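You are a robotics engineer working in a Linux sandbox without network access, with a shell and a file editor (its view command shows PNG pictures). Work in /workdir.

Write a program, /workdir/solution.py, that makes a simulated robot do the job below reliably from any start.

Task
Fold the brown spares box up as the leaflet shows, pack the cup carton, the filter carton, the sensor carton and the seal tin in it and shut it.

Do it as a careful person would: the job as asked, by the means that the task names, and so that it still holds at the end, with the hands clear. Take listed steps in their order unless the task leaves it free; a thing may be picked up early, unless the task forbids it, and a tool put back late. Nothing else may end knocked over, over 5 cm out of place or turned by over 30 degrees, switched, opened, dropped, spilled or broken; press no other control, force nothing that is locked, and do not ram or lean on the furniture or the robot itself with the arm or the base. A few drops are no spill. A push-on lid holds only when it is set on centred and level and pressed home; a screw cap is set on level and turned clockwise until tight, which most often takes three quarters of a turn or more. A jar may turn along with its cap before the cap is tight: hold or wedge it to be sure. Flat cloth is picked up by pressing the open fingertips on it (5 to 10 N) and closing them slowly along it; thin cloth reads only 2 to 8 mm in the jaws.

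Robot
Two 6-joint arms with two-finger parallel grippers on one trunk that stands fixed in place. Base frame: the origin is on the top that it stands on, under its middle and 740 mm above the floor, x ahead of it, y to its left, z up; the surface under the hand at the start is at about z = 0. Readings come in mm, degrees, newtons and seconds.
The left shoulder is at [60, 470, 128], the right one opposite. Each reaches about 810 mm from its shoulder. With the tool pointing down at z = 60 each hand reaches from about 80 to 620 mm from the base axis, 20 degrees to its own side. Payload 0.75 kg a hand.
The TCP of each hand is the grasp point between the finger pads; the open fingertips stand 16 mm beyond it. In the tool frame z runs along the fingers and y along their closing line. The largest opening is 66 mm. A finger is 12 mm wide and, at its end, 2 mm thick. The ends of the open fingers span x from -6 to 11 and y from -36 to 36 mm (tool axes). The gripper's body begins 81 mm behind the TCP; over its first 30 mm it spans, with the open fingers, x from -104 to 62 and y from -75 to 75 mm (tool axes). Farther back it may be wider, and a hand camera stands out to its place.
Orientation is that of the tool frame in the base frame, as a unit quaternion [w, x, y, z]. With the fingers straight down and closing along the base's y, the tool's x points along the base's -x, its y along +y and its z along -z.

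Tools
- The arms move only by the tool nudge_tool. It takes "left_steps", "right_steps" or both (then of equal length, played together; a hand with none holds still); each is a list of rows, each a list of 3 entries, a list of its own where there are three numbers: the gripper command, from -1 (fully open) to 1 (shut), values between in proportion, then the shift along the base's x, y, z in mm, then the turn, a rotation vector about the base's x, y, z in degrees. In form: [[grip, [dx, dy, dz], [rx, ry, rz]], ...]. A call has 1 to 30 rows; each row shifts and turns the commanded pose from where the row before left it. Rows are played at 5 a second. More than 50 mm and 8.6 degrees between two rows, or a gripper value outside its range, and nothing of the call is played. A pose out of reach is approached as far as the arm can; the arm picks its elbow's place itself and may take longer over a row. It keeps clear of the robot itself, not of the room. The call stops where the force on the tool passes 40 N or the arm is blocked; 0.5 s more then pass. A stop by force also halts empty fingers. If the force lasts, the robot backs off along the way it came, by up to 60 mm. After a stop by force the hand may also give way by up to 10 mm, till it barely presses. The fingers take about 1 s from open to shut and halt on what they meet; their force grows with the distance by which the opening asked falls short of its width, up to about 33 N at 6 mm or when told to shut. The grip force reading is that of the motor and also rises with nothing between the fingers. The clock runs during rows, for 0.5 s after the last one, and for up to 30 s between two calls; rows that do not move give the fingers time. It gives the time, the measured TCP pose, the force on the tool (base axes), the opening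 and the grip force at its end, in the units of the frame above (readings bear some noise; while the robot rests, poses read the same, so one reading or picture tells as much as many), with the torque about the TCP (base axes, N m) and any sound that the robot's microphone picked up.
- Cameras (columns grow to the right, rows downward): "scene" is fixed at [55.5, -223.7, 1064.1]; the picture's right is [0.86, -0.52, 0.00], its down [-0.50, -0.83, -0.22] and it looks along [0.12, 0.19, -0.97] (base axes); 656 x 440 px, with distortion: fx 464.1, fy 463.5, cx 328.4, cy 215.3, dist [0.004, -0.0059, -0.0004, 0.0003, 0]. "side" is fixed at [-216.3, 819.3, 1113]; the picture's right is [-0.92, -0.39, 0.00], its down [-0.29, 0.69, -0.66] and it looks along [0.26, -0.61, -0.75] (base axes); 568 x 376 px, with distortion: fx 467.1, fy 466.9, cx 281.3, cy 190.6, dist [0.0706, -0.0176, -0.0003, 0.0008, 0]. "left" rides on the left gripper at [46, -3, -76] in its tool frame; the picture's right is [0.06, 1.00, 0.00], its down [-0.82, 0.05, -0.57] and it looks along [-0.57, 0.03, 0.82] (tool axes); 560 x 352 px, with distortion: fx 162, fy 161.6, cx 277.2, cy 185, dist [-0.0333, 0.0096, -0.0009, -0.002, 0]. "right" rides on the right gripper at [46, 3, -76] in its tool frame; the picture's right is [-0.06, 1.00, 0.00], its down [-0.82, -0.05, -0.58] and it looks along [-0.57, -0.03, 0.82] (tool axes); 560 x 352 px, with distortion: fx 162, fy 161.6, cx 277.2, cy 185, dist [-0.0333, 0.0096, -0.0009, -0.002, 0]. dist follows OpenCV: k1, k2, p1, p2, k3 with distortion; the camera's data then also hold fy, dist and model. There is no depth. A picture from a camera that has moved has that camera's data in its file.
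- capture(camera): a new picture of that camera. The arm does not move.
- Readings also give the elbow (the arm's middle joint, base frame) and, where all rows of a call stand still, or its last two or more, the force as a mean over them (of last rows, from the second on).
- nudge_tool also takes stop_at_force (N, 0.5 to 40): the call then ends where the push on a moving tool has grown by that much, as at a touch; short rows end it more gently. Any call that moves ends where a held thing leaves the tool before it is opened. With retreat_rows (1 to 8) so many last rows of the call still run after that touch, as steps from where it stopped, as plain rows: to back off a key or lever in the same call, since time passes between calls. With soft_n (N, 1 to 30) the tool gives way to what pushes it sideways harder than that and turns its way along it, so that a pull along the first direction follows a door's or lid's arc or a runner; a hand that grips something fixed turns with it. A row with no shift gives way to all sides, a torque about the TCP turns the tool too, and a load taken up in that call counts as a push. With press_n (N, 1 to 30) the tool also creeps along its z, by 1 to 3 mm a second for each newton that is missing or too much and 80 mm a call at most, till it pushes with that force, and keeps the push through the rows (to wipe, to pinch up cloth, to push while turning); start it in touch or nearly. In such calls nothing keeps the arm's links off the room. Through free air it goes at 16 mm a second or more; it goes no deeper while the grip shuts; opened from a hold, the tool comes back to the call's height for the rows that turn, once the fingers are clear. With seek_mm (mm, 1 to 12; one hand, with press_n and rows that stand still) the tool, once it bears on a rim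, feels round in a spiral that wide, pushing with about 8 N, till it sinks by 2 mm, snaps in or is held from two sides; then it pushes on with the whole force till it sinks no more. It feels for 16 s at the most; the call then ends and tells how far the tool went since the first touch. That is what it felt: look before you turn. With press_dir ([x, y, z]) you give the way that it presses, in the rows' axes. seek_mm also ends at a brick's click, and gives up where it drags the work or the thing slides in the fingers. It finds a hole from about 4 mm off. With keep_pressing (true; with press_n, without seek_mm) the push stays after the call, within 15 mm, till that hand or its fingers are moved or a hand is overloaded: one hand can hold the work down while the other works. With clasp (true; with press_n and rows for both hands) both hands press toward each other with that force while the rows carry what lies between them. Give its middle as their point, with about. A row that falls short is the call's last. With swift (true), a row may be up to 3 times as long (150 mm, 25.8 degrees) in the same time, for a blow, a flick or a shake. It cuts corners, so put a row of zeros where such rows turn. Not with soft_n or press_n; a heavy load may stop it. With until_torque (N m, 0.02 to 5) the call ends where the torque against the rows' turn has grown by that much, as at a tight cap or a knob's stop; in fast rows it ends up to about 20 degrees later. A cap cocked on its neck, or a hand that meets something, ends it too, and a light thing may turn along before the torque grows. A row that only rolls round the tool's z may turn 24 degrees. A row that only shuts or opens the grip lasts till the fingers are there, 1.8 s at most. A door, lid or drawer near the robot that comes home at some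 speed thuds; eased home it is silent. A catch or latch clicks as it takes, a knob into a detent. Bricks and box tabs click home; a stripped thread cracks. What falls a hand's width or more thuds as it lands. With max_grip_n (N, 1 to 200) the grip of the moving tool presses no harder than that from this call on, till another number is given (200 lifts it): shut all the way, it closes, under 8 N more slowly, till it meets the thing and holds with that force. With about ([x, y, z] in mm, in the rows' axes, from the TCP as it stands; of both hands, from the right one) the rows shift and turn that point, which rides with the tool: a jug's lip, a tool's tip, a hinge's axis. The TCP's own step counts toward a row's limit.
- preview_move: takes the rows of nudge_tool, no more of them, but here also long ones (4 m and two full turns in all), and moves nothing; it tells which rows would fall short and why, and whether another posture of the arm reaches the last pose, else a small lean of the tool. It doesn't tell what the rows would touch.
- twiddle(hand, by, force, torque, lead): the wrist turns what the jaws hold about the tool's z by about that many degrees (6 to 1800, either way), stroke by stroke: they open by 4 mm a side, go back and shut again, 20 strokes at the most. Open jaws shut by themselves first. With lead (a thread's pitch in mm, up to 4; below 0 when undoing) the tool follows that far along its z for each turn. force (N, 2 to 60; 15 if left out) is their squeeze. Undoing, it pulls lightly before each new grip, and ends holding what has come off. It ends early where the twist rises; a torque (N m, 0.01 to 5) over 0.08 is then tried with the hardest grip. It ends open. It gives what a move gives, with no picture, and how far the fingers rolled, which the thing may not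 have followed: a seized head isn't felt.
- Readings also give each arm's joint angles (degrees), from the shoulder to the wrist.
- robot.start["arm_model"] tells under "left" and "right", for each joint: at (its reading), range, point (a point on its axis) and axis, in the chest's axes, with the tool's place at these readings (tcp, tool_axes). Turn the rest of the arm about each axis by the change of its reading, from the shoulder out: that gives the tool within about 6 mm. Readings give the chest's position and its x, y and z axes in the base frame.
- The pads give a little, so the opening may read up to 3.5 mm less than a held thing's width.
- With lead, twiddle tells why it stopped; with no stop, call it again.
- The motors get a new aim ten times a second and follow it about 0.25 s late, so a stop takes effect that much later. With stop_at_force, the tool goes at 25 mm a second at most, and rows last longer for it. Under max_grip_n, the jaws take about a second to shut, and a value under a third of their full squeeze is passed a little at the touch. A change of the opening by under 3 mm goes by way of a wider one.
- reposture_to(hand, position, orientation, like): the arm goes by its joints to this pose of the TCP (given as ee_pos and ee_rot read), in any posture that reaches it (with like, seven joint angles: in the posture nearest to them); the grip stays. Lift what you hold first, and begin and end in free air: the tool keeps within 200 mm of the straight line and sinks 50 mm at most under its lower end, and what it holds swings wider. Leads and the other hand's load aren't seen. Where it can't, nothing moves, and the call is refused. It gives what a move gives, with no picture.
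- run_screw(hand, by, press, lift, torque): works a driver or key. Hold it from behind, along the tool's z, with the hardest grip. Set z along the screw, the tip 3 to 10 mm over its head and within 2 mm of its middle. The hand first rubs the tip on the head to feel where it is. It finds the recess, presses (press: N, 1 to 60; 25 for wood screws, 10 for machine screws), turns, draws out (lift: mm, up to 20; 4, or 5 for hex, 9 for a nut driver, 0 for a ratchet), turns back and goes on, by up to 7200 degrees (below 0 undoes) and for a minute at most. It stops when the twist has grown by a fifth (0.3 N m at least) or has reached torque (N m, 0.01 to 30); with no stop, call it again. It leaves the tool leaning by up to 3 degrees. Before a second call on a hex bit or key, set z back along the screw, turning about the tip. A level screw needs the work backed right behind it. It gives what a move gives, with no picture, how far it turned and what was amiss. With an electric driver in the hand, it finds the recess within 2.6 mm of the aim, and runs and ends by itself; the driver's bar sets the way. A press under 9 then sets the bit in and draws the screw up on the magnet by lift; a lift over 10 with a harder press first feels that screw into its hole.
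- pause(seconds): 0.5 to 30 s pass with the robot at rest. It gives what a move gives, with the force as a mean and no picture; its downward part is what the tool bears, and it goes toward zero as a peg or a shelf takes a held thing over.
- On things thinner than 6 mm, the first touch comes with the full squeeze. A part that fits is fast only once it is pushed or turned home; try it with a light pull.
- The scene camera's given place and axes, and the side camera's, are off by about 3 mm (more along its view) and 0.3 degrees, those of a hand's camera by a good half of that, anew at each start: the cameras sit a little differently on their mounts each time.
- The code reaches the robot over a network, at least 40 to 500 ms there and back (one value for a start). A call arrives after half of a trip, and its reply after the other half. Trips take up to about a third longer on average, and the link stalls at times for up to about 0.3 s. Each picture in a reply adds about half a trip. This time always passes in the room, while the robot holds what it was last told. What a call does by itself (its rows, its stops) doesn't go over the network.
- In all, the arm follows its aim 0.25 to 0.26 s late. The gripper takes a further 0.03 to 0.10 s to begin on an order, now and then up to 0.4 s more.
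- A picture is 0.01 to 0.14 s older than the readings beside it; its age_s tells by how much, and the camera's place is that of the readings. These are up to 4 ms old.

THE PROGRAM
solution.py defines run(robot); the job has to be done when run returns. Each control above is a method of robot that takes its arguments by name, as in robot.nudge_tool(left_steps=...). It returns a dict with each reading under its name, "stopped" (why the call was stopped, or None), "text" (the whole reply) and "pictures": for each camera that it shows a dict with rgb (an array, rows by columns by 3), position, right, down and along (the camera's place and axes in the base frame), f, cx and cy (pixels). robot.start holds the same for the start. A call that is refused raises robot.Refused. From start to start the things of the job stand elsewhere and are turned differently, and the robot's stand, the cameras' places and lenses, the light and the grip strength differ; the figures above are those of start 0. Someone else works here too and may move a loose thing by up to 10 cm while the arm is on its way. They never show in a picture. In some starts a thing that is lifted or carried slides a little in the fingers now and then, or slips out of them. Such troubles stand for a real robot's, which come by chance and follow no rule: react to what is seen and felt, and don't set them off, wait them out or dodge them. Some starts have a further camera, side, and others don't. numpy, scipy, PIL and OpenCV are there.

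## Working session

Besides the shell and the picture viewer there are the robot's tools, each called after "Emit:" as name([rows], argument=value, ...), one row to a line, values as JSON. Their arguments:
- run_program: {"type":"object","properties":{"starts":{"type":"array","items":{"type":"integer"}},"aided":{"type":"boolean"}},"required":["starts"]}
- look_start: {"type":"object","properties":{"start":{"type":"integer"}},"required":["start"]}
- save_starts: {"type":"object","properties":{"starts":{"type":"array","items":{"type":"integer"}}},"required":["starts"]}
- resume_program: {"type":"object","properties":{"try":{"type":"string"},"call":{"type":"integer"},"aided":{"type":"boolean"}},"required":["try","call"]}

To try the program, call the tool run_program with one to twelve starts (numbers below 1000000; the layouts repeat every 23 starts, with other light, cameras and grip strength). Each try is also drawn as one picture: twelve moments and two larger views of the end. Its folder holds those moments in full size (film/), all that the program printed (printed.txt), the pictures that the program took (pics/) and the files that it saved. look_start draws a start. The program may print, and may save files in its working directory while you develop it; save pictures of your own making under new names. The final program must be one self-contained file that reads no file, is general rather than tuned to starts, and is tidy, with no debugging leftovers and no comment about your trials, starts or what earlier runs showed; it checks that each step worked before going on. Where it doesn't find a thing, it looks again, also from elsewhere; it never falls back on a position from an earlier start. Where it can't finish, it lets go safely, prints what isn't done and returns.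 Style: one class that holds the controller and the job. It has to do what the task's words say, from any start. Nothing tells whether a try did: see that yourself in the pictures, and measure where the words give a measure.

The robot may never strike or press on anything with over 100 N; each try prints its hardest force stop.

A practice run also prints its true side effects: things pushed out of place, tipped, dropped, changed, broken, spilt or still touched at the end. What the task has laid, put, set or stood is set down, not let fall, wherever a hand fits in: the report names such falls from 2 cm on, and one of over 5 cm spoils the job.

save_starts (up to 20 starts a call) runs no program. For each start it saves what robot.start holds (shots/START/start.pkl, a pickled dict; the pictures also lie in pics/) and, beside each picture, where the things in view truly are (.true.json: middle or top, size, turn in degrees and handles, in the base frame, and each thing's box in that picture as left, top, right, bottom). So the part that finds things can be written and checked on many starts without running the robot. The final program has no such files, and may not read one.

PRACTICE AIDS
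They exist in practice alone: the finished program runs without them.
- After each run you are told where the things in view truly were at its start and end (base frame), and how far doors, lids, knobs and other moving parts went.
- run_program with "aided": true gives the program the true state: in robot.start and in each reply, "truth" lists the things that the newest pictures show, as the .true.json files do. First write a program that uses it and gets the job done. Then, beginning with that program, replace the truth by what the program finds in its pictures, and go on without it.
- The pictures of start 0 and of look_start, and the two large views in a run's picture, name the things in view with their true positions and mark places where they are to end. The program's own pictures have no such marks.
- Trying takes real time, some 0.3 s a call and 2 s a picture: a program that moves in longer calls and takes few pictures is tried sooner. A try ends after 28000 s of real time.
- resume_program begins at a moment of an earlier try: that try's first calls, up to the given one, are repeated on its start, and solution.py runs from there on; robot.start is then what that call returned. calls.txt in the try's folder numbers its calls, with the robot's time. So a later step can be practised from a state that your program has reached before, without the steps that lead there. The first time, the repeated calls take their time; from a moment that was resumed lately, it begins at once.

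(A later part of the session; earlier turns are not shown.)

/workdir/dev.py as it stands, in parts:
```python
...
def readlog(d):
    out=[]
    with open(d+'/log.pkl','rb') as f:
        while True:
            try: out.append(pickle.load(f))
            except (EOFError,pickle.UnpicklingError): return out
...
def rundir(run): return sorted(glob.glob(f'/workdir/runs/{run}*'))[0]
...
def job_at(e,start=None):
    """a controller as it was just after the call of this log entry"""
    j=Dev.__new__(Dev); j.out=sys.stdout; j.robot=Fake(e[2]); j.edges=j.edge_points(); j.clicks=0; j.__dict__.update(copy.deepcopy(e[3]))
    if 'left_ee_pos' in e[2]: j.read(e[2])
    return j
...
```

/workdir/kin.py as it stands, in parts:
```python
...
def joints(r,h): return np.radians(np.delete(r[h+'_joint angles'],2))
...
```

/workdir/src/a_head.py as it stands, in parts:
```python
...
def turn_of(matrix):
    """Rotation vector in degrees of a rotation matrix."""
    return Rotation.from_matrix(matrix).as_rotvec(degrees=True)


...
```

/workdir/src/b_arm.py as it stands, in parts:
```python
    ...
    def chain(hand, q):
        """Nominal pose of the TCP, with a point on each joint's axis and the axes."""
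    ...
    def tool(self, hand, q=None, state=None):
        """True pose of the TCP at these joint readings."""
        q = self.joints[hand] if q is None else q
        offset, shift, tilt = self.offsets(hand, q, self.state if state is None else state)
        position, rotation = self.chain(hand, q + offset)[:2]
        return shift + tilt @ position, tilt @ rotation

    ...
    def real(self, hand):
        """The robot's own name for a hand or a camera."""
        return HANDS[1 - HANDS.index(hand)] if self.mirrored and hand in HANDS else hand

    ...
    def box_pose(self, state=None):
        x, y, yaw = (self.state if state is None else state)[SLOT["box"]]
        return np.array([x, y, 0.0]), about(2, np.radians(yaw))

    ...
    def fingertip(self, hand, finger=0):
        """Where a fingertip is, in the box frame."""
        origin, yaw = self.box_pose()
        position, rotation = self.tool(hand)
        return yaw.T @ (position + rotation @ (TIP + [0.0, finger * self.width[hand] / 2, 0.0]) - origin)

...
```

```bash
cd /workdir && python3 show.py 058_start172 489 553 1 2>&1 | cut -c1-220; grep -n "STEP\|done\|TROUBLE" runs/058_start172/out.txt | cut -c1-140
```

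```text
489 shut19.withdraw2.travel35 l [102.9 194.8 296.4] err[1 8 13] F[-4 5 -8] w24.1 box[191 -2 3 0] front=89 rim=85 inner=94 back=25 s+=89 fe+=90 be+=82 s-=89 fe-=90 be-=82
490 hut20.prepare2.approach11.travel35 r [-33.4 -115.8 67.] err[-8 5 1] F[8 10 -4] w50.0 box[191 -2 3 0] flap=60
492 e2.approach12.look4.capture2.wait1 box[191 -2 3 0]
494 shut21 r [-22.8 -66.4 37.5] err[2 9 9] F[-6 -10 3] w50.0 box[191 7 4 0]
495 shut22.approach11.travel35 l [42.2 309.9 82.8] err[42 71 68] F[10 -3 0] w55.8 box[191 9 4 0] lid=16 w+=96
496 shut22.approach11.travel35 l [1.1 235. 12.1] err[1 -4 -2] F[2 0 6] w55.8 box[191 9 4 0] w-=101
498 22.approach12.look4.capture2.wait1 box[191 10 4 0]
500 shut23 l [0.9 69.9 43.4] err[1 -8 4] F[1 0 1] w62.7 box[192 7 4 0] back=91 lid=49 be+=100 be-=100 STOP
501 back_off10.release2.relax3 l [0.9 70.1 43.3] err[0 1 -1] F[1 3 1] w60.4 box[192 7 5 0] be+=95 be-=95
502 back_off10.release4 l [-1.7 76.7 36.6] err[-3 5 -5] F[3 -9 0] w66.1 box[191 9 4 0] lid=52 be+=90 be-=90
503 back_off10.release5 l [-5.3 118.6 71.5] err[-5 6 -7] F[3 -11 -3] w66.0 box[191 9 4 0] back=72 lid=32 be+=88 be-=88
504 back_off11.reposture5 box[191 9 4 0] back=75
505 back_off10.release2.relax3 r [-21.7 -74.3 38.6] err[1 1 1] F[0 0 0] w50.0 box[191 10 5 0]
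506 back_off10.release4 r [-27.5 -71.3 41.4] err[2 3 3] F[-5 -8 -1] w65.6 box[191 13 5 0]
507 back_off10.release5 r [-36. -117.2 70.4] err[-6 -4 -7] F[7 10 -5] w65.6 box[191 13 5 0]
508 back_off11.reposture5 box[191 13 5 0]
509 ack_off12.park3.withdraw2.travel35 l [224.3 350. 288.4] err[1 -11 7] F[-10 4 -10] w66.1 box[196 1 2 0] back=45 lid=24 be+=86 be-=86
510 ack_off12.park3.withdraw2.travel35 r [135.4 -394.7 287.1] err[-2 -2 12] F[1 1 -8] w65.6 box[196 1 2 0]
515 shut19.withdraw2.travel35 l [104.1 217. 291.8] err[-1 -4 11] F[-4 7 -9] w66.1 box[196 1 2 0]
516 hut20.prepare2.approach11.travel35 r [-23.7 -111.9 78.6] err[1 9 13] F[7 8 -1] w49.8 box[196 1 2 0]
518 e2.approach12.look4.capture2.wait1 box[196 1 2 0]
520 shut21 r [-19.9 -64. 45.] err[5 11 17] F[-5 -11 4] w49.8 box[195 12 3 0]
521 shut22.approach11.travel35 l [6.6 195.3 36.9] err[7 -9 10] F[-5 7 2] w56.0 box[195 13 3 0]
523 22.approach12.look4.capture2.wait1 box[195 13 3 0]
525 shut23 l [5.5 72.3 45.1] err[6 -4 5] F[-6 30 9] w60.2 box[195 12 3 0] back=91 lid=49 be+=93 be-=93
526 shut25 l [6. 72.2 42.7] err[6 -1 3] F[-6 35 10] w63.9 box[196 12 3 0] lid=58 be+=109 be-=110
527 shut26 r [-26. -116.5 72.1] err[-1 4 6] F[5 9 -6] w49.7 box[192 2 3 0] lid=56 be+=90 be-=90
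528 hut29.prepare2.approach11.travel35 r [-1.2 -95.5 144.] err[-1 5 7] F[2 2 -8] w0.1 box[192 0 2 0]
530 e2.approach12.look4.capture2.wait1 box[192 0 2 0]
532 shut33 r [1.4 -61.4 133.3] err[1 4 9] F[-4 -10 0] w0.1 box[192 0 2 0]
533 shut34 r [1.4 -37.4 104.9] err[1 2 4] F[-7 -17 0] w0.1 box[192 -1 2 0] back=89 flap=138
534 shut36.move_both6 l [4.8 68. 45.5] err[5 -4 5] F[-4 27 5] w63.4 r [1.5 -42. 95.1] err[2 1 4] F[1 -11 6] w0.1 box[193 -3 2 0] back=90 lid=60 flap=142
535 shut36.move_both6 l [5.5 68.7 44.8] err[5 -4 5] F[-3 26 4] w64.0 r [2. -44.6 85.] err[2 2 3] F[1 -13 8] w0.1 box[193 -3 3 0] back=88 lid=67 flap=138
536 shut36.move_both6 l [5.8 70.2 44.8] err[6 -3 5] F[-2 27 7] w64.9 r [2.2 -46.4 75.2] err[2 2 4] F[0 -13 7] w0.1 box[194 -3 3 0] back=86 lid=74 flap=134
537 shut36.move_both6 l [6.4 71.3 44.1] err[6 -2 5] F[-4 28 7] w65.1 r [3. -48.4 64.7] err[3 2 3] F[1 -14 8] w0.1 box[194 -2 3 1] lid=80 flap=129
538 shut36.move_both6 l [6.6 72. 43.4] err[7 -1 4] F[-3 28 8] w64.4 r [3.5 -50.1 53.3] err[3 1 2] F[-1 -17 10] w0.1 box[195 -2 3 3] lid=85 flap=124
539 shut37 l [7.1 71.7 44.] err[7 -2 4] F[-3 29 7] w64.4 box[195 0 3 0] flap=121
540 shut38 r [-2.9 -76.4 88.7] err[-3 6 6] F[6 11 -4] w0.1 box[192 -5 2 0] back=90 lid=80 flap=97
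541 shut39.press_home2 l [4.1 64.3 44.1] err[4 -8 4] F[-2 13 1] w61.3 box[192 -6 2 0] lid=85 flap=94
542 shut39.press_home3.wait1 box[192 -7 2 0]
543 shut39.press_home4 l [-2.5 94.4 110.4] err[-3 -8 1] F[-1 -1 -7] w65.7 box[191 -8 2 0] back=68 lid=58 flap=78 be-=88
546 9.press_home6.look4.capture2.wait1 box[191 -8 2 0]
548 9.press_home6.look4.capture2.wait1 box[191 -8 2 0]
550 back_off10.release2.relax3 l [2.4 82.1 113.9] err[1 -6 7] F[-3 12 -4] w65.6 box[191 -8 2 0] be+=88
551 back_off10.release4 l [3.6 76.2 117.3] err[2 -6 3] F[-3 14 -4] w65.6 box[192 -9 2 0]
552 back_off10.release5 l [-1.2 86.9 168.1] err[-3 -8 0] F[-1 0 -7] w65.7 box[192 -9 2 0] back=50 lid=50 be+=86
553 back_off11.reposture5 box[192 -9 2 0]
7:[6] STEP 0 calibrate left t 7 box [205.3 143.1  -1.7]
9:[18] STEP 1 calibrate right t 24 box [203.2 145.5  -1.6]
11:[30] STEP 2 fold_side + t 46 box [201.3 143.6  -1.8]
14:[34] TROUBLE stopped in row 3 (left hand): the force on the tool passed its limit at 46 N (the readings are from after the stop); the com
40:[98]   done s+ 87/85
41:[98] STEP 3 fold_side - t 173 box [209.4  95.6   1.2]
51:[137]   done s- 82/84
52:[137] STEP 4 fold_ear back + t 249 box [214.2  91.4  -1.3]
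55:[147]   done be+ 79/80
56:[147] STEP 5 fold_ear back - t 277 box [214.4  91.2  -1.3]
59:[157]   done be- 79/81
60:[157] STEP 6 fold_ear front + t 306 box [214.1  90.9  -1.3]
63:[173]   done fe+ 79/80
64:[173] STEP 7 fold_ear front - t 351 box [213.5  91.8  -1.2]
67:[189]   done fe- 79/80
68:[189] STEP 8 fold_front t 400 box [212.4  93.5  -1.3]
79:[238]   done front 89/89 rim 82/90 inner 97/90
80:[238] STEP 9 raise_back t 484 box [214.7  93.3  -1.1]
89:[278]   done back 38/38 lid 17/17 flap 0/-1
90:[278] STEP 10 square_back t 554 box [187.8  -3.1   1.9]
94:[293]   done back 44/46 lid 18/18
95:[293] STEP 11 fold_wing - t 589 box [187.8  -6.5   2. ]
106:[336]   done back 40/39 lid 14/16 w- 97/101
107:[336] STEP 12 fold_wing + t 691 box [188.    5.8  -8.5]
118:[379]   done back 38/37 lid 12/nan w+ 95/96
119:[379] STEP 13 fold_flap t 795 box [169.9   4.8  11.8]
126:[412]   done back 31/25 lid 9/17 flap 62/60
127:[412] STEP 14 pack cup carton t 859 box [194.    2.9   3. ]
132:[434] STEP 15 pack filter carton t 904 box [196.8   2.8   3.1]
137:[452] STEP 16 pack sensor carton t 936 box [196.3   2.9   3. ]
142:[470] STEP 17 pack seal tin t 969 box [195.6   2.7   2.8]
147:[488] STEP 18 shut t 1002 box [196.4  -3.3   2.9]
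153:[500] TROUBLE stopped in row 27 (left hand): the force on the tool passed its limit at 40 N (the readings are from after the stop); the 
174:[549] TROUBLE the lid is not shut
198:[613]   done back 85/87 lid 86/92 flap 88/87
```

```bash
cd /workdir && cat src/c_see.py; cat dev.py | head -150
```

```text
    # ------------------------------------------------------------------ pictures

    def view_of(self, name, picture):
        """A picture with its camera's data, in the working frame."""
        rgb, cx, dist = picture["rgb"], picture["cx"], np.array(picture.get("dist", np.zeros(5)), float)
        position = np.array(picture["position"], float)
        rotation = Rotation.from_matrix(np.array([picture["right"], picture["down"], picture["along"]]).T).as_matrix()
        if self.mirrored:
            rgb, cx, dist = rgb[:, ::-1], rgb.shape[1] - 1 - cx, dist * [1, 1, 1, -1, 1]
            position, rotation = MIRROR @ position, MIRROR @ rotation @ np.diag([-1.0, 1.0, 1.0])
        view = {"name": name, "dist": dist, "position": position, "rotation": rotation, "jolt": np.zeros(6),
                "focus": np.array([picture["f"], picture.get("fy", picture["f"])]), "middle": np.array([cx, picture["cy"]]),
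                "joints": dict(self.joints)}
        if name in HANDS:
            tcp, axes = self.chain(name, self.joints[name])[:2]
            view.update(position=axes.T @ (position - tcp), rotation=axes.T @ rotation)
        rgb = cv2.GaussianBlur(np.ascontiguousarray(rgb, np.float32), (0, 0), 0.6)
        rgb = rgb * self.gain(view, rgb)
        light = rgb.mean(2)
        red, green = (rgb[..., 0] - rgb[..., 1]) / (light + 20.0), (rgb[..., 1] - rgb[..., 2]) / (light + 20.0)
        brown = red + 0.3 * green
        card = 1.0 * ((brown > 0.16) & (light > 40.0)) - 1.0 * ((brown < 0.12) & (light > 115.0))
        view.update(rgb=rgb, light=light, red=red, green=green, brown=brown, card=card)
        return view

    def gain(self, view, rgb):
        """Gains that give the table its usual colour, from the greenest of what a camera's first pictures show around the box."""
        name = self.real(view["name"])
        colours = self.colours.get(name, np.zeros((0, 3)))
        if len(colours) < 1500:
            pixels = self.project(view, self.camera(view), np.array(list(product(range(0, 340, 8), range(-400, 400, 8), [0.0]))))
            around = 1 - cv2.dilate(self.silhouette({**view, "light": rgb[..., 0]}, self.state).astype(np.uint8), np.ones((15, 15)))
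            seen = np.stack([self.sample(rgb[..., band] * around, pixels, 0.0) for band in range(3)], 1)
            colours = self.colours[name] = np.vstack([colours, seen[seen.mean(1) > 70.0]])
        if len(colours) < 50:
            return 1.0
        colours = colours[colours.mean(1) > 0.7 * np.percentile(colours.mean(1), 95)]
        order = np.argsort(colours[:, 0] / colours[:, 1])
        return TABLE / np.median(colours[order[len(order) // 20:len(order) // 4]], 0)

    def capture(self, name):
        if name in HANDS:
            self.wait(0.5)
        return self.view_of(name, self.robot.capture(camera=self.real(name))["pictures"][self.real(name)])

    def camera(self, view, state=None):
        """True place and axes of the camera that took a picture."""
        state = self.state if state is None else state
        name = view["name"]
        error = state[SLOT[name]][-6:]
        position, rotation = view["position"] + error[:3], turn(error[3:]) @ view["rotation"]
        if name in HANDS:
            tcp, axes = self.tool(name, view["joints"][name], state)
            position, rotation = tcp + axes @ position, axes @ rotation
        return position + view["jolt"][:3], turn(view["jolt"][3:]) @ rotation

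    @staticmethod
    def project(view, camera, points):
        """Pixels of points; NaN for points far outside the field of view."""
        local = (points - camera[0]) @ camera[1]
        depth = np.where(local[..., 2] > 5.0, local[..., 2], np.nan)
        x, y = local[..., 0] / depth, local[..., 1] / depth
        k, r2 = view["dist"], x * x + y * y
        scale = 1.0 + k[0] * np.minimum(r2, 5.0) + k[1] * np.minimum(r2, 5.0) ** 2
        return np.stack([x * scale + 2 * k[2] * x * y + k[3] * (r2 + 2 * x * x),
                         y * scale + k[2] * (r2 + 2 * y * y) + 2 * k[3] * x * y], -1) * view["focus"] + view["middle"]

    @staticmethod
    def sample(image, pixels, outside=np.nan):
        pixels = np.nan_to_num(pixels, nan=-9.0)
        return map_coordinates(image, [pixels[..., 1], pixels[..., 0]], order=1, cval=outside)

    def see_fingers(self, view):
        """Learns how a hand's camera sits on its mount from where its picture shows the fingertips."""
        hand, steps = view["name"], np.arange(-7.0, 7.1, 0.25)
        slot = SLOT[hand][-6:]

        def pixels(error, y):
            camera = view["position"] + error[:3], turn(error[3:]) @ view["rotation"]
            return self.project(view, camera, np.array([[x, y, TIP[2]] for x in (0.5, 2.5, 4.5, 6.5)]))

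        for y in (self.width[hand] / 2, -self.width[hand] / 2):
            error = self.state[slot]
            edge = pixels(error, y)
            inward = unit(pixels(error, 0.9 * y) - edge)
            profile = self.sample(view["light"], edge[:, None] + steps[:, None] * inward[:, None]).mean(0)
            rise = np.gradient(profile)
            near = np.abs(steps - steps[rise.argmax()]) <= 2.0
            if np.ptp(profile[near]) > 55.0:
                slope = np.zeros(len(self.state))
                slope[slot] = [((pixels(error + 0.01 * way, y) - edge) * inward).sum(1).mean() / 0.01 for way in np.eye(6)]
                gain = self.cover @ slope / (slope @ self.cover @ slope + 0.3 ** 2)
                self.state = self.state + gain * np.average(steps, weights=near * np.maximum(rise, 0.0) ** 2)
                self.cover = self.cover - np.outer(gain, slope @ self.cover)

    # ------------------------------------------------------------------ the model of the box

    @staticmethod
    def outline(name):
        _, a, b, rest = PANELS[name]
        return np.array([a, b] + rest)

    def edge_points(self):
        """Points along every panel's outline: panel, place on the blank, outward direction."""
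        panel, points, normals = [], [], []
        for index, name in enumerate(PANELS):
            corners = self.outline(name)
            for a, b in zip(corners, np.roll(corners, -1, 0)):
                length = np.linalg.norm(b - a)
                if length > 12.0:
                    along = (b - a) / length
                    for distance in np.linspace(3.0, length - 3.0, int(length / 4.5)):
                        panel.append(index)
                        points.append([*(a + along * distance), CARD / 2])
                        normals.append([along[1], -along[0], 0.0])
        return np.array(panel), np.array(points), np.array(normals)

    def frames(self, state=None, local=False):
        """For each panel the shift and rotation that take its points on the blank to where they are."""
        state = self.state if state is None else state
        frames = {"floor": (np.zeros(3), np.eye(3)) if local else self.box_pose(state)}
        for name in CREASES:
            parent, a, b, _ = PANELS[name]
            pivot = np.array([*a, CARD / 2])
            fold = turn(unit([b[0] - a[0], b[1] - a[1], 0.0]) * state[SLOT[name][0]])
            shift, rotation = frames[parent]
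            frames[name] = (shift + rotation @ (pivot - fold @ pivot), rotation @ fold)
        return frames

    def hits(self, frames, eye, targets):
        """Per panel and sight line, how far along the line from the eye to the target it is met (inf if not)."""
        reach = np.full((len(PANELS), len(targets)), np.inf)
        for index, name in enumerate(PANELS):
            shift, rotation = frames[name]
            start, lines = (eye - shift) @ rotation, (targets - eye) @ rotation
            corners = self.outline(name)
            sides = np.roll(corners, -1, 0) - corners
            normals = np.stack([sides[:, 1], -sides[:, 0]], 1)
            slopes = np.concatenate([lines[:, :2] @ normals.T, lines[:, 2:], -lines[:, 2:]], 1)
            gaps = np.concatenate([((corners - start[:2]) * normals).sum(1), [CARD - start[2], start[2]]])
            cuts = gaps / np.where(np.abs(slopes) < 1e-9, 1e-9, slopes)
            enter = np.where(slopes <= -1e-9, cuts, 0.0).max(1)
            leave = np.where(slopes > -1e-9, cuts, np.inf).min(1)
            reach[index] = np.where(enter < leave, enter, np.inf)
        return reach

    def placed(self, frames):
        """The edge points where they now are, and the rotation of the panel of each."""
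        panel, points, _ = self.edges
        shifts, rotations = (np.array([frames[name][part] for name in PANELS])[panel] for part in (0, 1))
        return shifts + np.einsum("nij,nj->ni", rotations, points), rotations

    def silhouette(self, view, state):
        """The pixels of a picture that the box should cover."""
        points, rotations = self.placed(self.frames(state))
        pixels = self.project(view, self.camera(view, state), points[:, None] + rotations[:, None, :, 2] * [[-CARD / 2], [CARD / 2]])
        mask = np.zeros(view["light"].shape, np.uint8)
        for index in range(len(PANELS)):
            mine = pixels[(self.edges[0] == index)[:, None] & np.isfinite(pixels[..., 0])]
            if len(mine) > 2:
                cv2.fillConvexPoly(mask, cv2.convexHull(np.int32(4 * np.clip(mine, -4000, 4000))), 1, shift=2)
        return mask > 0

    def seen_edges(self, view, state):
        """The model's edge points that a camera sees, with their pixels, outward directions and what lies behind."""
        camera, frames = self.camera(view, state), self.frames(state)
        panel, (points, rotations) = self.edges[0], self.placed(frames)
        normals, faces = np.einsum("nij,nj->ni", rotations, self.edges[2]), rotations[:, :, 2]
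        along = np.cross(faces, normals)
        across = unit(np.cross(along, points - camera[0]))
        across *= np.sign((across * normals).sum(1))[:, None]
        points = points + faces * (CARD / 2 * np.sign((across * faces).sum(1)))[:, None]
        pixels = self.project(view, camera, points)
        height, width = view["light"].shape
        keep = np.all((pixels > 2) & (pixels < [width - 3, height - 3]), 1)
        panel, points, along, across, pixels = panel[keep], points[keep], along[keep], across[keep], pixels[keep]
        grain = np.linalg.norm(points - camera[0], axis=1)[:, None] / view["focus"][0]
        behind = self.hits(frames, camera[0], points + across * np.maximum(2.0 * grain, 1.5)).min(0)
        tangent = unit(self.project(view, camera, points + along) - pixels)
        outward = np.stack([tangent[:, 1], -tangent[:, 0]], 1)
        outward *= np.sign(((self.project(view, camera, points + across) - pixels) * outward).sum(1))[:, None]
        return {"panel": panel, "points": points, "pixels": pixels, "outward": outward, "behind": behind,
                "camera": camera, "frames": frames}

    def edge_offsets(self, view, edges, radius):
        """How far out along its normal the card truly ends at each edge point, and whether that was seen."""
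        steps = np.arange(-radius - 1.5, radius + 1.6, 0.5)
        lines = edges["pixels"][:, None] + steps[None, :, None] * edges["outward"][:, None]
        brown, light = self.sample(view["brown"], lines), self.sample(view["light"], lines, 0.0)
        drop = np.nan_to_num(brown[:, :-6] - brown[:, 6:])
        drop[np.minimum(light[:, :-6], light[:, 6:]) < 62.0] = 0.0
        best = drop.argmax(1)
        found = (drop.max(1) > 0.08) & (best > 0) & (best < drop.shape[1] - 1) & np.isinf(edges["behind"])
        best, rows = np.clip(best, 1, drop.shape[1] - 2), np.arange(len(best))
        a, b, c = drop[rows, best - 1], drop[rows, best], drop[rows, best + 1]
        return steps[3:-3][best] + 0.25 * (a - c) / np.minimum(a - 2 * b + c, -1e-6), found

    def edge_slopes(self, view, edges, state):
        """Change of each edge point's pixel along its normal with the state, and with a jolt of the camera."""
        camera, points, frames = edges["camera"], edges["points"], edges["frames"]
        slope = np.stack([((self.project(view, camera, points + 0.1 * axis) - edges["pixels"]) * edges["outward"]).sum(1)
                          for axis in np.eye(3)], 1) / 0.1
        by_camera = -np.concatenate([slope, np.radians(np.cross(points - camera[0], slope))], 1)
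        by_state = np.zeros((len(points), len(state)))
        for index in SLOT[view["name"]]:
            moved = self.camera(view, state + 0.01 * (np.arange(len(state)) == index))
            by_state[:, index] = by_camera @ np.concatenate([moved[0] - camera[0], turn_of(moved[1] @ camera[1].T)]) / 0.01
        by_state[:, SLOT["box"][:2]] = slope[:, :2]
        by_state[:, SLOT["box"][2]] = np.radians(np.cross(points - frames["floor"][0], slope))[:, 2]
        for index, name in enumerate(PANELS):
            mine = edges["panel"] == index
            while name != "floor":
                parent, a, b, _ = PANELS[name]
                shift, rotation = frames[name]
                lever = np.cross(points[mine] - shift - rotation @ [*a, CARD / 2], slope[mine])
                by_state[mine, SLOT[name][0]] = np.radians(lever @ rotation @ unit([b[0] - a[0], b[1] - a[1], 0.0]))
                name = parent
        return by_state, by_camera

    def fit(self, views, radii=(8, 5, 3, 2)):
        """Fits the state to the card's edges in these pictures, looking for them within so many pixels."""
        size = len(self.state)
        total = size + 6 * len(views)
        prior = np.zeros((total, total))
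        prior[:size, :size] = np.linalg.inv(self.cover)
        jolts = [[0.7] * 3 + [0.15] * 3 if view["name"] in HANDS else [0.5] * 3 + [0.02] * 3 for view in views]
        prior[size:, size:] = np.diag(1.0 / np.ravel(jolts) ** 2)
        change = np.zeros(total)
        for radius in radii:
            slopes, offsets = [], []
            state = self.state + change[:size]
            for index, view in enumerate(views):
                view["jolt"] = change[size + 6 * index:size + 6 * index + 6]
                edges = self.seen_edges(view, state)
                offset, found = self.edge_offsets(view, edges, radius)
                by_state, by_camera = self.edge_slopes(view, edges, state)
                slope = np.zeros((len(offset), total))
                slope[:, :size], slope[:, size + 6 * index:size + 6 * index + 6] = by_state, by_camera
                slopes.append(slope[found])
                offsets.append(offset[found])
            slope, offset = np.nan_to_num(np.concatenate(slopes)), np.concatenate(offsets)
            step, noise = np.zeros(total), max(1.0, radius / 2.5)
            for scale in (3.0, 2.0, 1.5, 1.0, 1.0, 1.0):
                weight = 1.0 / (1.0 + ((offset - slope @ step) / (scale * noise)) ** 2) ** 2 / (1.3 * noise) ** 2
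                information = prior + slope.T @ (slope * weight[:, None])
                step = np.linalg.solve(information, slope.T @ (weight * offset) - prior @ change)
            change += step
        self.state = self.state + change[:size]
        self.cover = np.linalg.inv(information)[:size, :size]

    def loosen(self, **spreads):
        """Allows for things having moved."""
        for name, spread in spreads.items():
            slot = SLOT[name]
            self.cover[slot, slot] += np.square(spread)

    def mismatch(self, views):
        """The share of the box's silhouette in which the pictures show something else."""
        covered = np.concatenate([view["card"][self.silhouette(view, self.state)] for view in views])
        return ((covered < 0).sum() + 1) / ((covered != 0).sum() + 1)

    def measure(self, views, name, *next_ones):
        """Tries a crease at all angles, with the next one turning back as far: (gain in card that is explained, best angles)."""
        shift, rotation = self.frames()[name]
        middle = shift + rotation @ [*PANELS[name][1], 0.0] / 2 + rotation @ [*PANELS[name][2], 0.0] / 2
        grains = [max(np.linalg.norm(self.camera(view)[0] - middle), 120.0) / view["focus"][0] for view in views]

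        def angles(angle):
            return {name: angle, **{other: self.angle(other) + self.angle(name) - angle for other in next_ones}}

        def area(angle):
            state = self.shaped(angles(angle))
            return sum(view["card"][self.silhouette(view, state)].sum() * grain ** 2 for view, grain in zip(views, grains))

        best = max(np.arange(0.0, 112.0, 3.0), key=area)
        return (abs(best - self.angle(name)) > 4.0) * (area(best) - area(self.angle(name))) / len(views), angles(best)

    def look(self, *hands, doubtful=()):
        """Fits the estimate to new pictures and gives how far the box has moved.
        The doubtful creases may stand at any angle, and so may the half raised back wall, which sags at a touch."""
        fixed = [self.capture(name) for name in (self.fixed if doubtful or not hands else self.fixed[:1])]
        views = fixed + [self.capture(hand) for hand in hands]
        self.loosen(box=[4.0, 4.0, 1.5], **{hand: WANDER for hand in hands},
                    **{name: [6.0 if name in doubtful else 1.5] for name in CREASES
                       if name in doubtful or name in ("back", "lid") and self.angle(name) > 5.0})
        start, cover = self.state.copy(), self.cover

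        def refit(angles, pose):
            self.state, self.cover = start.copy(), cover
            self.assume({**angles, "box": pose})
            self.fit(views)

        self.fit(views)
        doubtful = sorted({*doubtful, *["back"] * (10.0 < self.angle("back") < 60.0)})
        trials = [(name,) for name in doubtful] + [(PANELS[name][0], name) for name in doubtful if PANELS[name][0] in doubtful]
        for _ in range(2 * len(doubtful)):
            gain, angles = max((self.measure(views, *names) for names in trials), key=lambda entry: entry[0])
            if gain < 250.0:
                break
            refit({name: angles.get(name, self.angle(name)) for name in doubtful}, start[SLOT["box"]])
        mismatch, kept = self.mismatch(fixed), (self.state, self.cover)
        if mismatch > 0.07:
            refit({name: self.angle(name) for name in doubtful}, self.find_box(fixed, start[SLOT["box"]], 130.0, 50)[1])
            if self.mismatch(fixed) > 0.8 * mismatch:
                self.state, self.cover = kept
        return self.offset(self.state[SLOT["box"]], start[SLOT["box"]])

    @staticmethod
    def offset(pose, other):
        """How far the corners of the box lie apart in two poses, roughly."""
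        return np.hypot(np.linalg.norm(pose[:2] - other[:2]), 2.5 * (pose[2] - other[2]))
import pickle, numpy as np, time, sys, glob, os, cv2, copy, traceback
from PIL import Image
np.set_printoptions(precision=1,suppress=True,linewidth=200)
def source(parts=None):
    return ''.join(open(f).read() for f in sorted(glob.glob('/workdir/src/*.py')))
import types; sys.modules['job']=types.ModuleType('job'); G=sys.modules['job'].__dict__
SRC=globals().get('FROZEN') or source()
exec(compile(SRC,'<job>','exec'),G); globals().update({k:v for k,v in G.items() if not k.startswith('__') and k!='run'})
import linecache; linecache.cache['<job>']=(len(SRC),None,SRC.splitlines(True),'<job>')
TN={'front':'front wall','rim':'wall top','inner':'inner wall','back':'back wall','lid':'lid','flap':'lid flap'}
for s,n in (('+','right'),('-','left')): TN.update({'side'+s:n+' side','front ear'+s:n+' front ear','back ear'+s:n+' back ear','wing'+s:n+' lid wing'})
def where():
    f=sys._getframe(); out=[]
    while f:
        if f.f_code.co_filename=='<job>' and f.f_code.co_name not in ('run','attempt','play','<listcomp>'): out.append((f.f_code.co_name,f.f_lineno-f.f_code.co_firstlineno))
        f=f.f_back
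    return out[::-1]
def packed(r):
    r=dict(r); r['pictures']={n:{**p,'rgb':cv2.imencode('.png',np.ascontiguousarray(p['rgb']),[cv2.IMWRITE_PNG_COMPRESSION,1])[1]} for n,p in r.get('pictures',{}).items()}; return r
def unpacked(r):
    r=dict(r); r['pictures']={n:{**p,'rgb':cv2.imdecode(p['rgb'],1) if p['rgb'].ndim<3 else p['rgb']} for n,p in r.get('pictures',{}).items()}; return r
class Rec:
    def __init__(s,robot):
        s.robot=robot; s.start=robot.start; s.Refused=robot.Refused; s.f=open('log.pkl','wb'); s.n=0; s.last=robot.start; s.job=None; s.time=robot.start.get('time_s',0)
        s.keep=getattr(robot,'mock',0) is not True
        pickle.dump(('start',{},packed(robot.start),None,[]),s.f)
    def __getattr__(s,n):
        def f(**k):
            r=getattr(s.robot,n)(**k); s.n+=1; s.last=r
            if 'time_s' in r: s.time=r['time_s']
            if r.get('stopped') and s.job: s.job.log('STOP',r['stopped'][:110],where()[:3])
            if s.keep: pickle.dump((n,k,packed(r),s.job.snap() if s.job else None,where()),s.f); s.f.flush()
            return r
        return f
def readlog(d):
    out=[]
    with open(d+'/log.pkl','rb') as f:
        while True:
            try: out.append(pickle.load(f))
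            except (EOFError,pickle.UnpicklingError): return out
def truth_of(r,mirrored=False):
    T={t['name']:t for t in r.get('truth',[])}; out={}
    for k,n in TN.items():
        if mirrored: k=k.translate(str.maketrans('+-','-+'))
        if 'brown spares box '+n in T: out[k]=T['brown spares box '+n]['now']
    if 'brown spares box' in T:
        b=T['brown spares box']; out['box']=[b['centre'][0],b['centre'][1],b['yaw'],b['tilt'],b['centre'][2]]
        if mirrored: out['box'][1]*=-1; out['box'][2]=(360-b['yaw'])%360-180
    return out
def short(k): return k.replace('front ear','fe').replace('back ear','be').replace('side','s').replace('wing','w')
class Dev(BoxJob):
    def __init__(s,robot,record=True):
        s.out=open('out.txt','a') if record else sys.stdout
        super().__init__(Rec(robot) if record else robot)
        s.first=0; s.last_step=99
        if record: s.robot.job=s; open('src.txt','w').write(SRC)
    def log(s,*a): print(f'[{getattr(s.robot,"n",0)}]',*a,file=s.out,flush=True)
    def snap(s): return {k:v for k,v in s.__dict__.items() if k not in ('robot','out','edges','first','last_step') and not callable(v)}
    def truth(s): return truth_of(s.robot.last,s.mirrored)
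    def errors(s):
        t=s.truth(); b=t.pop('box',None)
        return (f"dbox {s.state[SLOT['box']]-b[:3]} " if b else '')+' '.join(f'{short(k)} {s.angle(k):.0f}/{v:.0f}' for k,v in t.items() if abs(v-s.angle(k))>3.5)
    def steps(s): return list(super().steps())[s.first:s.last_step]
    def attempt(s,stage,step,arguments,creases):
        i=[x[2:4] for x in BoxJob.steps(s)].index((step,arguments))
        pickle.dump((s.robot.n,s.snap()),open(f'ck_{i}.pkl','wb')); s.index=i
        s.log('STEP',i,step.__name__,*arguments,'t',round(s.robot.time),'box',s.state[SLOT['box']])
        super().attempt(stage,step,arguments,creases)
        t=s.truth()
        if creases and t: s.log('  done',' '.join(f'{short(k)} {s.angle(k):.0f}/{t.get(k,np.nan):.0f}' for k in creases))
    def look(s,*hands,doubtful=()):
        before={h:s.fingertip(h) for h in hands}; t0=time.process_time(); moved=super().look(*hands,doubtful=doubtful)
        s.log('  look',*[f'{h[0]} {s.fingertip(h)-before[h]}' for h in hands],f'moved {moved:.0f} cpu {time.process_time()-t0:.1f}',s.errors())
        return moved
    def resume(s,run,step,last=99):
        n,d=pickle.load(open(glob.glob(f'/workdir/runs/{run}*/ck_{step}.pkl')[0],'rb')); s.__dict__.update(d); s.robot.n=n; s.first=step; s.last_step=last; s.index=step-1
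        open('first.txt','w').write(str(n)); s.begin=lambda:None; return s
    def load(s,run,call):
        e=entry(run,call); s.__dict__.update(e[3]); s.robot.n=call; open('first.txt','w').write(str(call))
        if 'time_s' in e[2]: s.read(e[2])
        return s
    def run(s):
        try: super().run()
        except Exception: s.log('CRASH',traceback.format_exc()); print('crash')
        s.log('END t',round(s.robot.time),s.errors())
    def st(s,h,f=0,tag=''):
        t=s.truth(); b=t.pop('box',None); o=s.__dict__.setdefault('_told',{})
        ch=' '.join(f"{short(k)}={v:.0f}" for k,v in t.items() if abs(v-o.get(k,0))>1.4); o.update({k:v for k,v in t.items() if abs(v-o.get(k,0))>1.4})
        s.log(tag,h[0],'tip',s.fingertip(h,f),'F',s.force[h].round(),'w',s.width[h],'box',b and [int(x) for x in b[:4]],ch)
    def draw(s,view,state=None):
        im=view['rgb'].clip(0,255).astype(np.uint8).copy()
        e=s.seen_edges(view,s.state if state is None else state)
        for p,b in zip(e['pixels'],e['behind']):
            if b>.99: im[int(round(p[1])),int(round(p[0]))]=(0,0,255)
        return im
def grid(ims,cols,path,scale=1):
    h=max(i.shape[0] for i in ims); w=max(i.shape[1] for i in ims)
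    o=np.zeros(((len(ims)+cols-1)//cols*h,cols*w,3),np.uint8)
    for k,i in enumerate(ims): o[k//cols*h:k//cols*h+i.shape[0],k%cols*w:k%cols*w+i.shape[1]]=i
    if scale!=1: o=cv2.resize(o,None,fx=scale,fy=scale,interpolation=cv2.INTER_CUBIC if scale>1 else cv2.INTER_AREA)
    Image.fromarray(o).save(path)
class Fake:
    def __init__(s,start): s.start=start; s.last=start; s.n=0
def shot(n): return pickle.load(open(f'/workdir/shots/{n}/start.pkl','rb'))
def lastrun(k=1): return sorted(glob.glob('/workdir/runs/*'))[-k]
def rundir(run): return sorted(glob.glob(f'/workdir/runs/{run}*'))[0]
Z=np.zeros(3); A=np.array
def hull_points(opening):
    secs=[(16,-2.6,9.4,0,2),(8,-6,11.5,0,4.5),(0,-9,14,.5,7.5),(-20,-17,17,2,16),(-40,-28,27,4,26),(-75,-28,27,5,27)]
    P=[]
    for z in np.arange(16,-76,-4.):
        c=[np.interp(-z,[-s[0] for s in secs],[s[k] for s in secs]) for k in range(1,5)]
        for x in np.linspace(c[0],c[1],5):
            for y in (c[2],(c[2]+c[3])/2,c[3]): P+=[(x,opening/2+y,z),(x,-opening/2-y,z)]
    n=len(P)
    for lo,hi in (((-40,-75,-105),(35,75,-75)),((40,-12,-95),(62,12,-73)),((-120,-25,-148),(-40,25,-100)),((-38,-38,-230),(38,38,-105))):
        P+=[(x,y,z) for x in np.linspace(lo[0],hi[0],6) for y in np.linspace(lo[1],hi[1],11) for z in np.linspace(lo[2],hi[2],4)]
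    return np.array(P),n
def panel_gaps(j,pts,state=None):
    out={}
    for name,(sh,R) in j.frames(state,local=True).items():
        l=(pts-sh)@R; c=j.outline(name); s=np.roll(c,-1,0)-c; n=unit(np.stack([s[:,1],-s[:,0]],1))
        d=np.maximum(((l[:,None,:2]-c)*n).sum(2).max(1),0); e=np.maximum(np.abs(l[:,2]-1.5)-1.5,0); out[name]=np.hypot(d,e)
    return out
def first_of(d): return int(open(d+'/first.txt').read()) if os.path.exists(d+'/first.txt') else 0
def entry(run,call):
    d=rundir(run); e=readlog(d)[call-first_of(d)]; return e[:2]+(unpacked(e[2]),)+e[3:]
def job_at(e,start=None):
    """a controller as it was just after the call of this log entry"""
    j=Dev.__new__(Dev); j.out=sys.stdout; j.robot=Fake(e[2]); j.edges=j.edge_points(); j.clicks=0; j.__dict__.update(copy.deepcopy(e[3]))
    if 'left_ee_pos' in e[2]: j.read(e[2])
    return j
def view_at(run,i,L=None):
    """controller and view for the capture at call i, with the white balance that the earlier pictures give"""
    L=L or readlog(rundir(run)); n=L[i][1]['camera']; colours={}
    for k in [k for k in range(1,i) if L[k][0]=='capture' and L[k][1]['camera']==n][:6]+[i]:
        e=L[k][:2]+(unpacked(L[k][2]),)+L[k][3:]; j=job_at(e); j.colours=j.__dict__.get('colours',colours); v=j.view_of(j.real(n),e[2]['pictures'][n])
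    return j,v
```

```bash
cd /workdir && cat > tmp/lagq.py <<'EOF'
import sys; sys.path.insert(0,'/workdir')
from dev import *
for d in sorted(glob.glob('/workdir/runs/058_*')):
    L=readlog(d)
    c=[i for i,e in enumerate(L) if e[4] and e[4][0][0]=='shut' and e[0]=='nudge_tool' and len(e[4])==2 and e[4][0][1]==21]
    e=L[c[0]]; j=job_at(e); o,Y=j.box_pose(); h='right'
    p,R=j.tool(h,j.goal[h]); g=Y.T@(p+R@TIP-o)
    print(d[-3:],c[0],'err',j.fingertip(h)-g,'dq',np.degrees(j.joints[h]-j.goal[h]).round(2),'way',j.way[h].round(0),'F',j.force[h])
    np.set_printoptions(precision=2); print('      lag',j.lag[h][0],j.lag[h][1]); np.set_printoptions(precision=1)
EOF
python3 tmp/lagq.py
```

```text
161 472 err [-1.9  3.6  3.8] dq [ 0.5 -0.3 -0.4 -0.7  0.2  1.2] way [ 1.  1. -1. -1. -1.  1.] F [ -3.5 -10.1   3.5]
      lag [ 0.98 -0.59 -0.02 -0.04  0.61  1.61] [ 0.74 -1.52 -1.41 -0.18  0.26  0.52]
162 524 err [3.5 8.2 6.8] dq [-0.1  0.3 -1.5 -0.3  0.7 -0. ] way [ 1.  1. -1. -1. -1.  1.] F [ -4.3 -11.6   2.3]
      lag [ 0.49 -0.19 -0.28  0.44  1.46  0.27] [ 0.39 -1.27 -2.35 -0.03  0.6  -0.2 ]
163 497 err [-1.   0.8  0.5] dq [ 0.2 -0.1  0.1  0.9 -0.2 -0.8] way [ 1.  1. -1. -1. -1.  1.] F [-3.8 -9.8  1.8]
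      lag [ 0.29 -0.46  0.03 -0.16  0.47  0.11] [ 0.01 -1.53 -0.68  0.09  0.37  0.24]
164 469 err [1.7 3.2 1.8] dq [ 0.   0.2 -0.3  1.6 -0.1 -2. ] way [ 1.  1. -1. -1. -1.  1.] F [-3.9 -9.4  2.1]
      lag [ 0.17  0.37 -0.63  0.45  1.05  0.08] [-0.14 -0.55 -2.04 -0.37  0.16 -0.11]
165 482 err [-5.8 13.1 10.3] dq [ 1.  -0.  -1.4  1.5  1.2 -0.6] way [ 1.  1. -1. -1. -1.  1.] F [ -2.8 -11.2   2.7]
      lag [ 1.85 -0.09 -0.52  0.53  1.57  1.3 ] [ 0.68 -0.53 -3.39  0.31  0.66  0.45]
166 465 err [ 0.2  0.4 -0.7] dq [ 0.1  0.1  0.2  1.7 -0.3 -1.6] way [ 1.  1. -1. -1. -1.  1.] F [ -2.7 -10.2   1.7]
      lag [-0.18  0.36  0.02  0.56  0.31 -0.31] [-0.68 -0.74 -1.26 -0.07  0.03 -0.93]
167 515 err [ 2.3 -0.5 -0.7] dq [-0.2  0.1 -0.2 -0.6 -0.2  0.6] way [ 1.  1. -1. -1. -1.  1.] F [-3.9 -8.6  2.6]
      lag [ 0.04  0.64 -0.18  0.61  0.24  0.32] [ 0.06 -0.55 -1.29 -0.31 -0.42 -0.31]
168 525 err [0.7 3.2 2.3] dq [ 0.1  0.1 -0.6 -0.6  0.2  0.2] way [ 1.  1. -1. -1. -1.  1.] F [-2.7 -9.4  2.8]
      lag [-0.06 -0.29 -0.    0.26  0.85  0.04] [-0.58 -1.25 -1.24 -0.58  0.3  -0.4 ]
169 481 err [2.1 8.6 7.5] dq [-0.1  0.3 -1.2  1.8  1.3 -2.6] way [ 1.  1. -1. -1. -1.  1.] F [-3.7 -9.   2.4]
      lag [ 0.82 -0.18 -0.96 -0.27  1.71  0.23] [ 0.35 -0.47 -2.87 -0.42  0.72  0.24]
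170 492 err [-0.6  3.1  3. ] dq [ 0.   0.  -0.5 -0.4  0.7 -0.1] way [ 1.  1. -1. -1. -1.  1.] F [-3.5 -9.3  3.1]
      lag [ 0.66  0.63 -1.14 -0.02  0.99  0.73] [ 0.21 -0.12 -2.49 -0.29  0.33  0.14]
171 447 err [1.9 5.1 4.4] dq [ 0.1  0.  -0.6  1.2  0.1 -0.7] way [ 1.  1. -1. -1. -1.  1.] F [ -4.2 -10.5   3.4]
      lag [ 0.51 -0.23 -0.26  0.28  1.12  0.91] [ 0.27 -0.97 -1.95  0.65  0.07 -0.33]
172 494 err [2.2 9.6 9.8] dq [-0.2  0.  -1.1  2.6  1.4 -3.5] way [ 1.  1. -1. -1. -1.  1.] F [ -5.2 -10.6   3.3]
      lag [ 0.07 -0.31 -1.37 -0.53  2.01 -0.14] [ 0.26 -1.16 -3.54 -0.26  1.7   0.26]
```

```bash
cd /workdir && cat > tmp/lagq.py <<'EOF'
import sys; sys.path.insert(0,'/workdir')
from dev import *
d=rundir(sys.argv[1]); a,b=int(sys.argv[2]),int(sys.argv[3]); h=sys.argv[4] if len(sys.argv)>4 else 'right'
L=readlog(d); np.set_printoptions(precision=1)
for i in range(a,min(b,len(L))):
    e=L[i]
    if e[0] in('capture','pause'): continue
    j=job_at(e)
    if e[0]=='nudge_tool' and j.real(h)+'_steps' not in e[1]: continue
    if i+1<len(L) and L[i+1][4]==e[4] and L[i+1][0]==e[0]: continue
    p,R=j.chain(h,j.order[h])[:2]; p2,R2=j.chain(h,j.joints[h])[:2]
    print(i,'.'.join(f'{n}{l}' for n,l in e[4] if n not in ('move','attempt'))[-22:],'q',np.degrees(j.joints[h]).round().astype(int),'q-order',np.degrees(j.joints[h]-j.order[h]),'d',(p2-p).round().astype(int),turn_of(R2@R.T).round().astype(int), 'STOP' if e[2].get('stopped') else '')
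EOF
python3 tmp/lagq.py 058_start165 370 484 | sed 's/  */ /g; s/\[ /[/g'
```

```text
370 bring_box5.draw_box12 q [72 21 98 -5 62 68] q-order [-0.4 -0.1 2.8 0.6 -1.7 -0.7] d [-3 -10 -12] [-1 1 0] 
371 _box13.release2.relax3 q [72 21 98 -4 62 67] q-order [-0.6 0.9 1.8 0.8 -1.1 -0.7] d [-1 -8 -15] [-1 1 0] 
372 x5.draw_box13.release4 q [72 22 98 -4 61 67] q-order [-0.6 -0. 2.4 0.7 -1.5 -0.8] d [-1 -10 -11] [-1 1 0] 
373 x5.draw_box13.release5 q [72 17 94 -4 70 68] q-order [-0.6 1.6 3.1 0.7 -1.9 -0.8] d [-1 -10 -28] [-2 2 0] 
378 proach8.hold3.travel35 q [73 20 95 9 56 122] q-order [-0.6 -0.5 2.4 0.5 -2. -1.3] d [2 -7 -7] [0 0 0] 
379 epare2.approach8.hold4 q [74 26 95 9 49 122] q-order [-0.5 -0.8 2.9 0.6 -2.3 -0.5] d [1 -8 -6] [0 0 -1] 
380 epare2.approach8.hold5 q [74 26 96 10 48 121] q-order [-0.5 -2.8 1.3 1.4 -2.7 -0.9] d [3 7 18] [4 0 -1] 
395 pack10.let_go5 q [74 26 95 9 50 122] q-order [-0.6 1.8 3.5 1.2 -2.6 -1.6] d [-1 -14 -32] [-2 1 0] 
396 pack10.let_go6 q [73 19 94 8 57 123] q-order [-0.6 1.2 4. 1. -2.7 -1.3] d [-1 -12 -30] [-2 1 0] 
397 pack11.travel35 q [35 -11 130 -6 63 -63] q-order [-0.8 0.3 0.6 -0.4 -0.5 -0.6] d [1 -5 -4] [-1 0 0] 
400 pack18.carry3 q [36 -6 134 -6 53 -61] q-order [-0.7 0.7 0.7 -0.8 -0.8 -0.1] d [1 -6 -6] [-1 0 0] 
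401 pack18.carry4 q [36 -3 136 -6 47 -61] q-order [-0.8 0.6 0.7 -0.9 -1. 0.1] d [1 -6 -5] [-1 0 0] 
402 pack18.carry5 q [36 -2 136 -6 47 -62] q-order [-1. 1. 0.6 -0.6 -1.1 -0.4] d [2 -6 -7] [-1 0 0] 
403 pack18.carry9 q [74 36 62 -6 83 -111] q-order [-0.1 -1. 4.4 -0.6 -2.2 0.9] d [0 -10 -14] [-1 0 -1] 
407 pack18.carry14 q [74 38 67 -5 76 -111] q-order [0.1 -0.7 2.8 -0.7 -1.7 0.7] d [-1 -7 -8] [-1 -1 0] 
408 pack18.carry15 q [74 40 70 -5 72 -111] q-order [0.1 -0.7 3. -0.7 -2. 0.7] d [-1 -7 -9] [0 -1 0] 
409 pack18.carry17 q [74 40 69 -5 72 -111] q-order [0.1 -0.2 3.6 -0.7 -1.9 0.7] d [-2 -11 -16] [-1 0 0] 
410 pack18.carry18 q [74 37 62 -5 83 -111] q-order [0. 1.6 4.1 -0.6 -2.1 0.4] d [-1 -10 -36] [-4 0 0] 
411 pack18.carry19 q [73 37 62 -5 83 -111] q-order [-0. 1.3 4.5 -0.6 -2.2 0.3] d [-1 -11 -35] [-3 0 0] 
416 pack11.travel35 q [13 -17 136 -4 62 103] q-order [-1.9 1.3 1. 0.7 -1.6 -2.5] d [0 -5 -10] [0 1 0] 
420 rk3.withdraw2.travel35 q [19 -7 83 1 95 91] q-order [-1.4 -0.8 2.9 0.5 -1.6 -0.7] d [-1 -7 -10] [0 1 -1] 
423 pack11.travel35 q [35 -13 131 -4 63 124] q-order [-1.8 0.5 1.5 0.6 -1.1 -1.9] d [-1 -8 -9] [0 1 0] 
426 pack18.carry3 q [37 -8 135 -5 53 125] q-order [-1.5 -0.5 1.4 0.4 -1.5 -1.5] d [0 -7 -4] [1 0 0] 
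427 pack18.carry4 q [37 -3 137 -5 47 126] q-order [-1.4 -0.2 1.4 0.4 -1.9 -1.4] d [0 -6 -5] [1 0 0] 
428 pack18.carry5 q [37 -3 137 -5 47 126] q-order [-1.4 0.1 1.5 0.4 -2.3 -1.5] d [0 -6 -6] [1 0 0] 
429 pack18.carry9 q [81 32 69 -4 80 76] q-order [-0.6 -0.9 3.8 0.7 -1.8 -0.2] d [1 -10 -12] [-1 1 0] 
433 pack18.carry14 q [81 34 74 -4 73 77] q-order [-0.5 -0.5 2.3 0.7 -1.3 -0.3] d [1 -7 -8] [0 1 0] 
434 pack18.carry15 q [81 36 76 -5 69 77] q-order [-0.4 -0.6 2.4 0.6 -1.4 -0.2] d [0 -7 -6] [0 1 0] 
435 pack18.carry17 q [81 36 76 -5 69 77] q-order [-0.4 0.1 2.9 0.5 -1.8 -0.1] d [0 -10 -15] [-1 1 0] 
436 pack18.carry18 q [81 32 69 -4 79 77] q-order [-0.4 1.5 3.8 0.6 -2.1 -0.4] d [0 -10 -33] [-3 1 0] 
437 pack18.carry19 q [81 32 69 -4 80 77] q-order [-0.4 1.1 3.8 0.7 -2. -0.4] d [0 -10 -30] [-3 1 0] 
441 pack11.travel35 q [59 -14 134 -13 74 152] q-order [-1. 0.6 1.3 0. -1.5 -1.4] d [1 -5 -8] [0 1 1] 
444 pack18.carry3 q [58 -11 140 -14 64 152] q-order [-0.9 -0.5 1.2 -0.2 -1.5 -0.3] d [1 -4 -3] [1 0 0] 
445 pack18.carry4 q [57 -8 143 -15 58 153] q-order [-0.6 -0.7 1.5 -0.5 -1.9 -0.2] d [0 -5 -4] [1 0 0] 
446 pack18.carry5 q [57 -7 143 -15 58 153] q-order [-0.9 -0.5 1.8 -0.4 -2.1 0. ] d [0 -6 -5] [1 0 0] 
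447 pack18.carry9 q [77 24 84 -20 69 78] q-order [-0.5 -0.7 3.3 0.7 -1.6 0.4] d [-1 -11 -12] [-1 1 -1] 
451 pack18.carry14 q [77 27 88 -20 63 80] q-order [-0.5 -0.6 2. 0.5 -1.3 -0.2] d [0 -7 -6] [0 1 0] 
452 pack18.carry15 q [77 29 89 -21 60 81] q-order [-0.5 -0.7 1.6 0.5 -0.7 -0.2] d [1 -6 -2] [0 1 0] 
453 pack18.carry17 q [77 30 89 -21 60 81] q-order [-0.5 0.2 2.1 0.5 -1.2 -0.1] d [0 -9 -12] [-1 1 0] 
454 pack18.carry18 q [77 24 84 -20 69 78] q-order [-0.5 1.4 3.7 0.2 -2.2 0.6] d [0 -11 -31] [-3 1 0] 
455 pack18.carry19 q [77 24 83 -20 70 77] q-order [-0.4 1.2 2.9 0.8 -1.6 -0. ] d [-1 -9 -27] [-2 1 0] 
459 pack11.travel35 q [16 -18 139 -2 77 9] q-order [-1.4 1.9 0.4 -0.4 -1. -1.3] d [1 -5 -8] [0 1 0] 
462 pack18.carry3 q [17 -14 145 -1 67 11] q-order [-2.1 0.8 0.3 -0.3 -0.5 -1.5] d [1 -7 -3] [0 1 0] 
463 pack18.carry4 q [18 -11 149 -1 60 10] q-order [-1.9 1.1 0.1 -0.5 -0.7 -1.1] d [1 -6 -4] [0 1 0] 
464 pack18.carry5 q [18 -11 149 -1 59 10] q-order [-2. 1.5 0.4 -0.4 -1. -1.4] d [0 -7 -6] [0 1 0] 
466 pack18.carry9 q [83 34 66 -8 95 -13] q-order [-0.4 -0.1 2.9 0.5 -1. 0.3] d [1 -9 -12] [-2 1 -1] 
470 pack18.carry14 q [82 36 73 -8 88 -11] q-order [0.1 -0. 1.7 -0.1 -0.7 -0. ] d [-1 -6 -7] [-1 0 0] 
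471 pack18.carry15 q [82 38 75 -8 84 -11] q-order [0. 0.1 1.5 -0.1 -0.6 0.2] d [-1 -6 -7] [-1 0 0] 
472 pack18.carry17 q [82 38 74 -8 85 -11] q-order [-0.2 0.7 2.1 0.1 -0.7 0.2] d [0 -10 -14] [-2 0 0] 
473 pack18.carry18 q [82 34 67 -8 94 -12] q-order [-0.2 2. 3.2 -0. -1.5 0. ] d [0 -9 -31] [-4 1 0] 
474 pack18.carry19 q [82 34 67 -8 94 -13] q-order [-0. 1.9 3. -0. -1.2 0.2] d [-1 -9 -29] [-4 0 0] 
478 e2.approach11.travel35 q [56 -5 139 61 29 -94] q-order [-0.6 1.7 0.6 -0.6 0.6 -0.5] d [-1 -7 -15] [-2 1 1] 
482 shut21 q [63 6 133 79 23 -108] q-order [-0.8 0.2 2. 1.2 0.5 -1.9] d [-2 -12 -11] [-1 1 0] 
```

```bash
cd /workdir && python3 tmp/lagq.py 058_start165 1 372 | sed 's/  */ /g; s/\[ /[/g' | awk '{print}' | grep "travel35\|reposture\|STOP" | cut -c1-150; grep -n "STOP\|TROUBLE" runs/058_start165/out.txt | cut -c1-200
```

```text
83:[309] STOP stopped in row 16 (left hand): the held thing left the tool; the commanded pose is now the measured one [('fold_wing', 30), ('move', 4)]
95:[353] STOP stopped in row 16 (left hand): the held thing left the tool; the commanded pose is now the measured one [('fold_wing', 30), ('move', 4)]Traceback (most recent call last):
  File "/workdir/tmp/lagq.py", line 11, in <module>
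    p,R=j.chain(h,j.order[h])[:2]; p2,R2=j.chain(h,j.joints[h])[:2]
                  ~~~~~~~^^^
KeyError: 'right'
```

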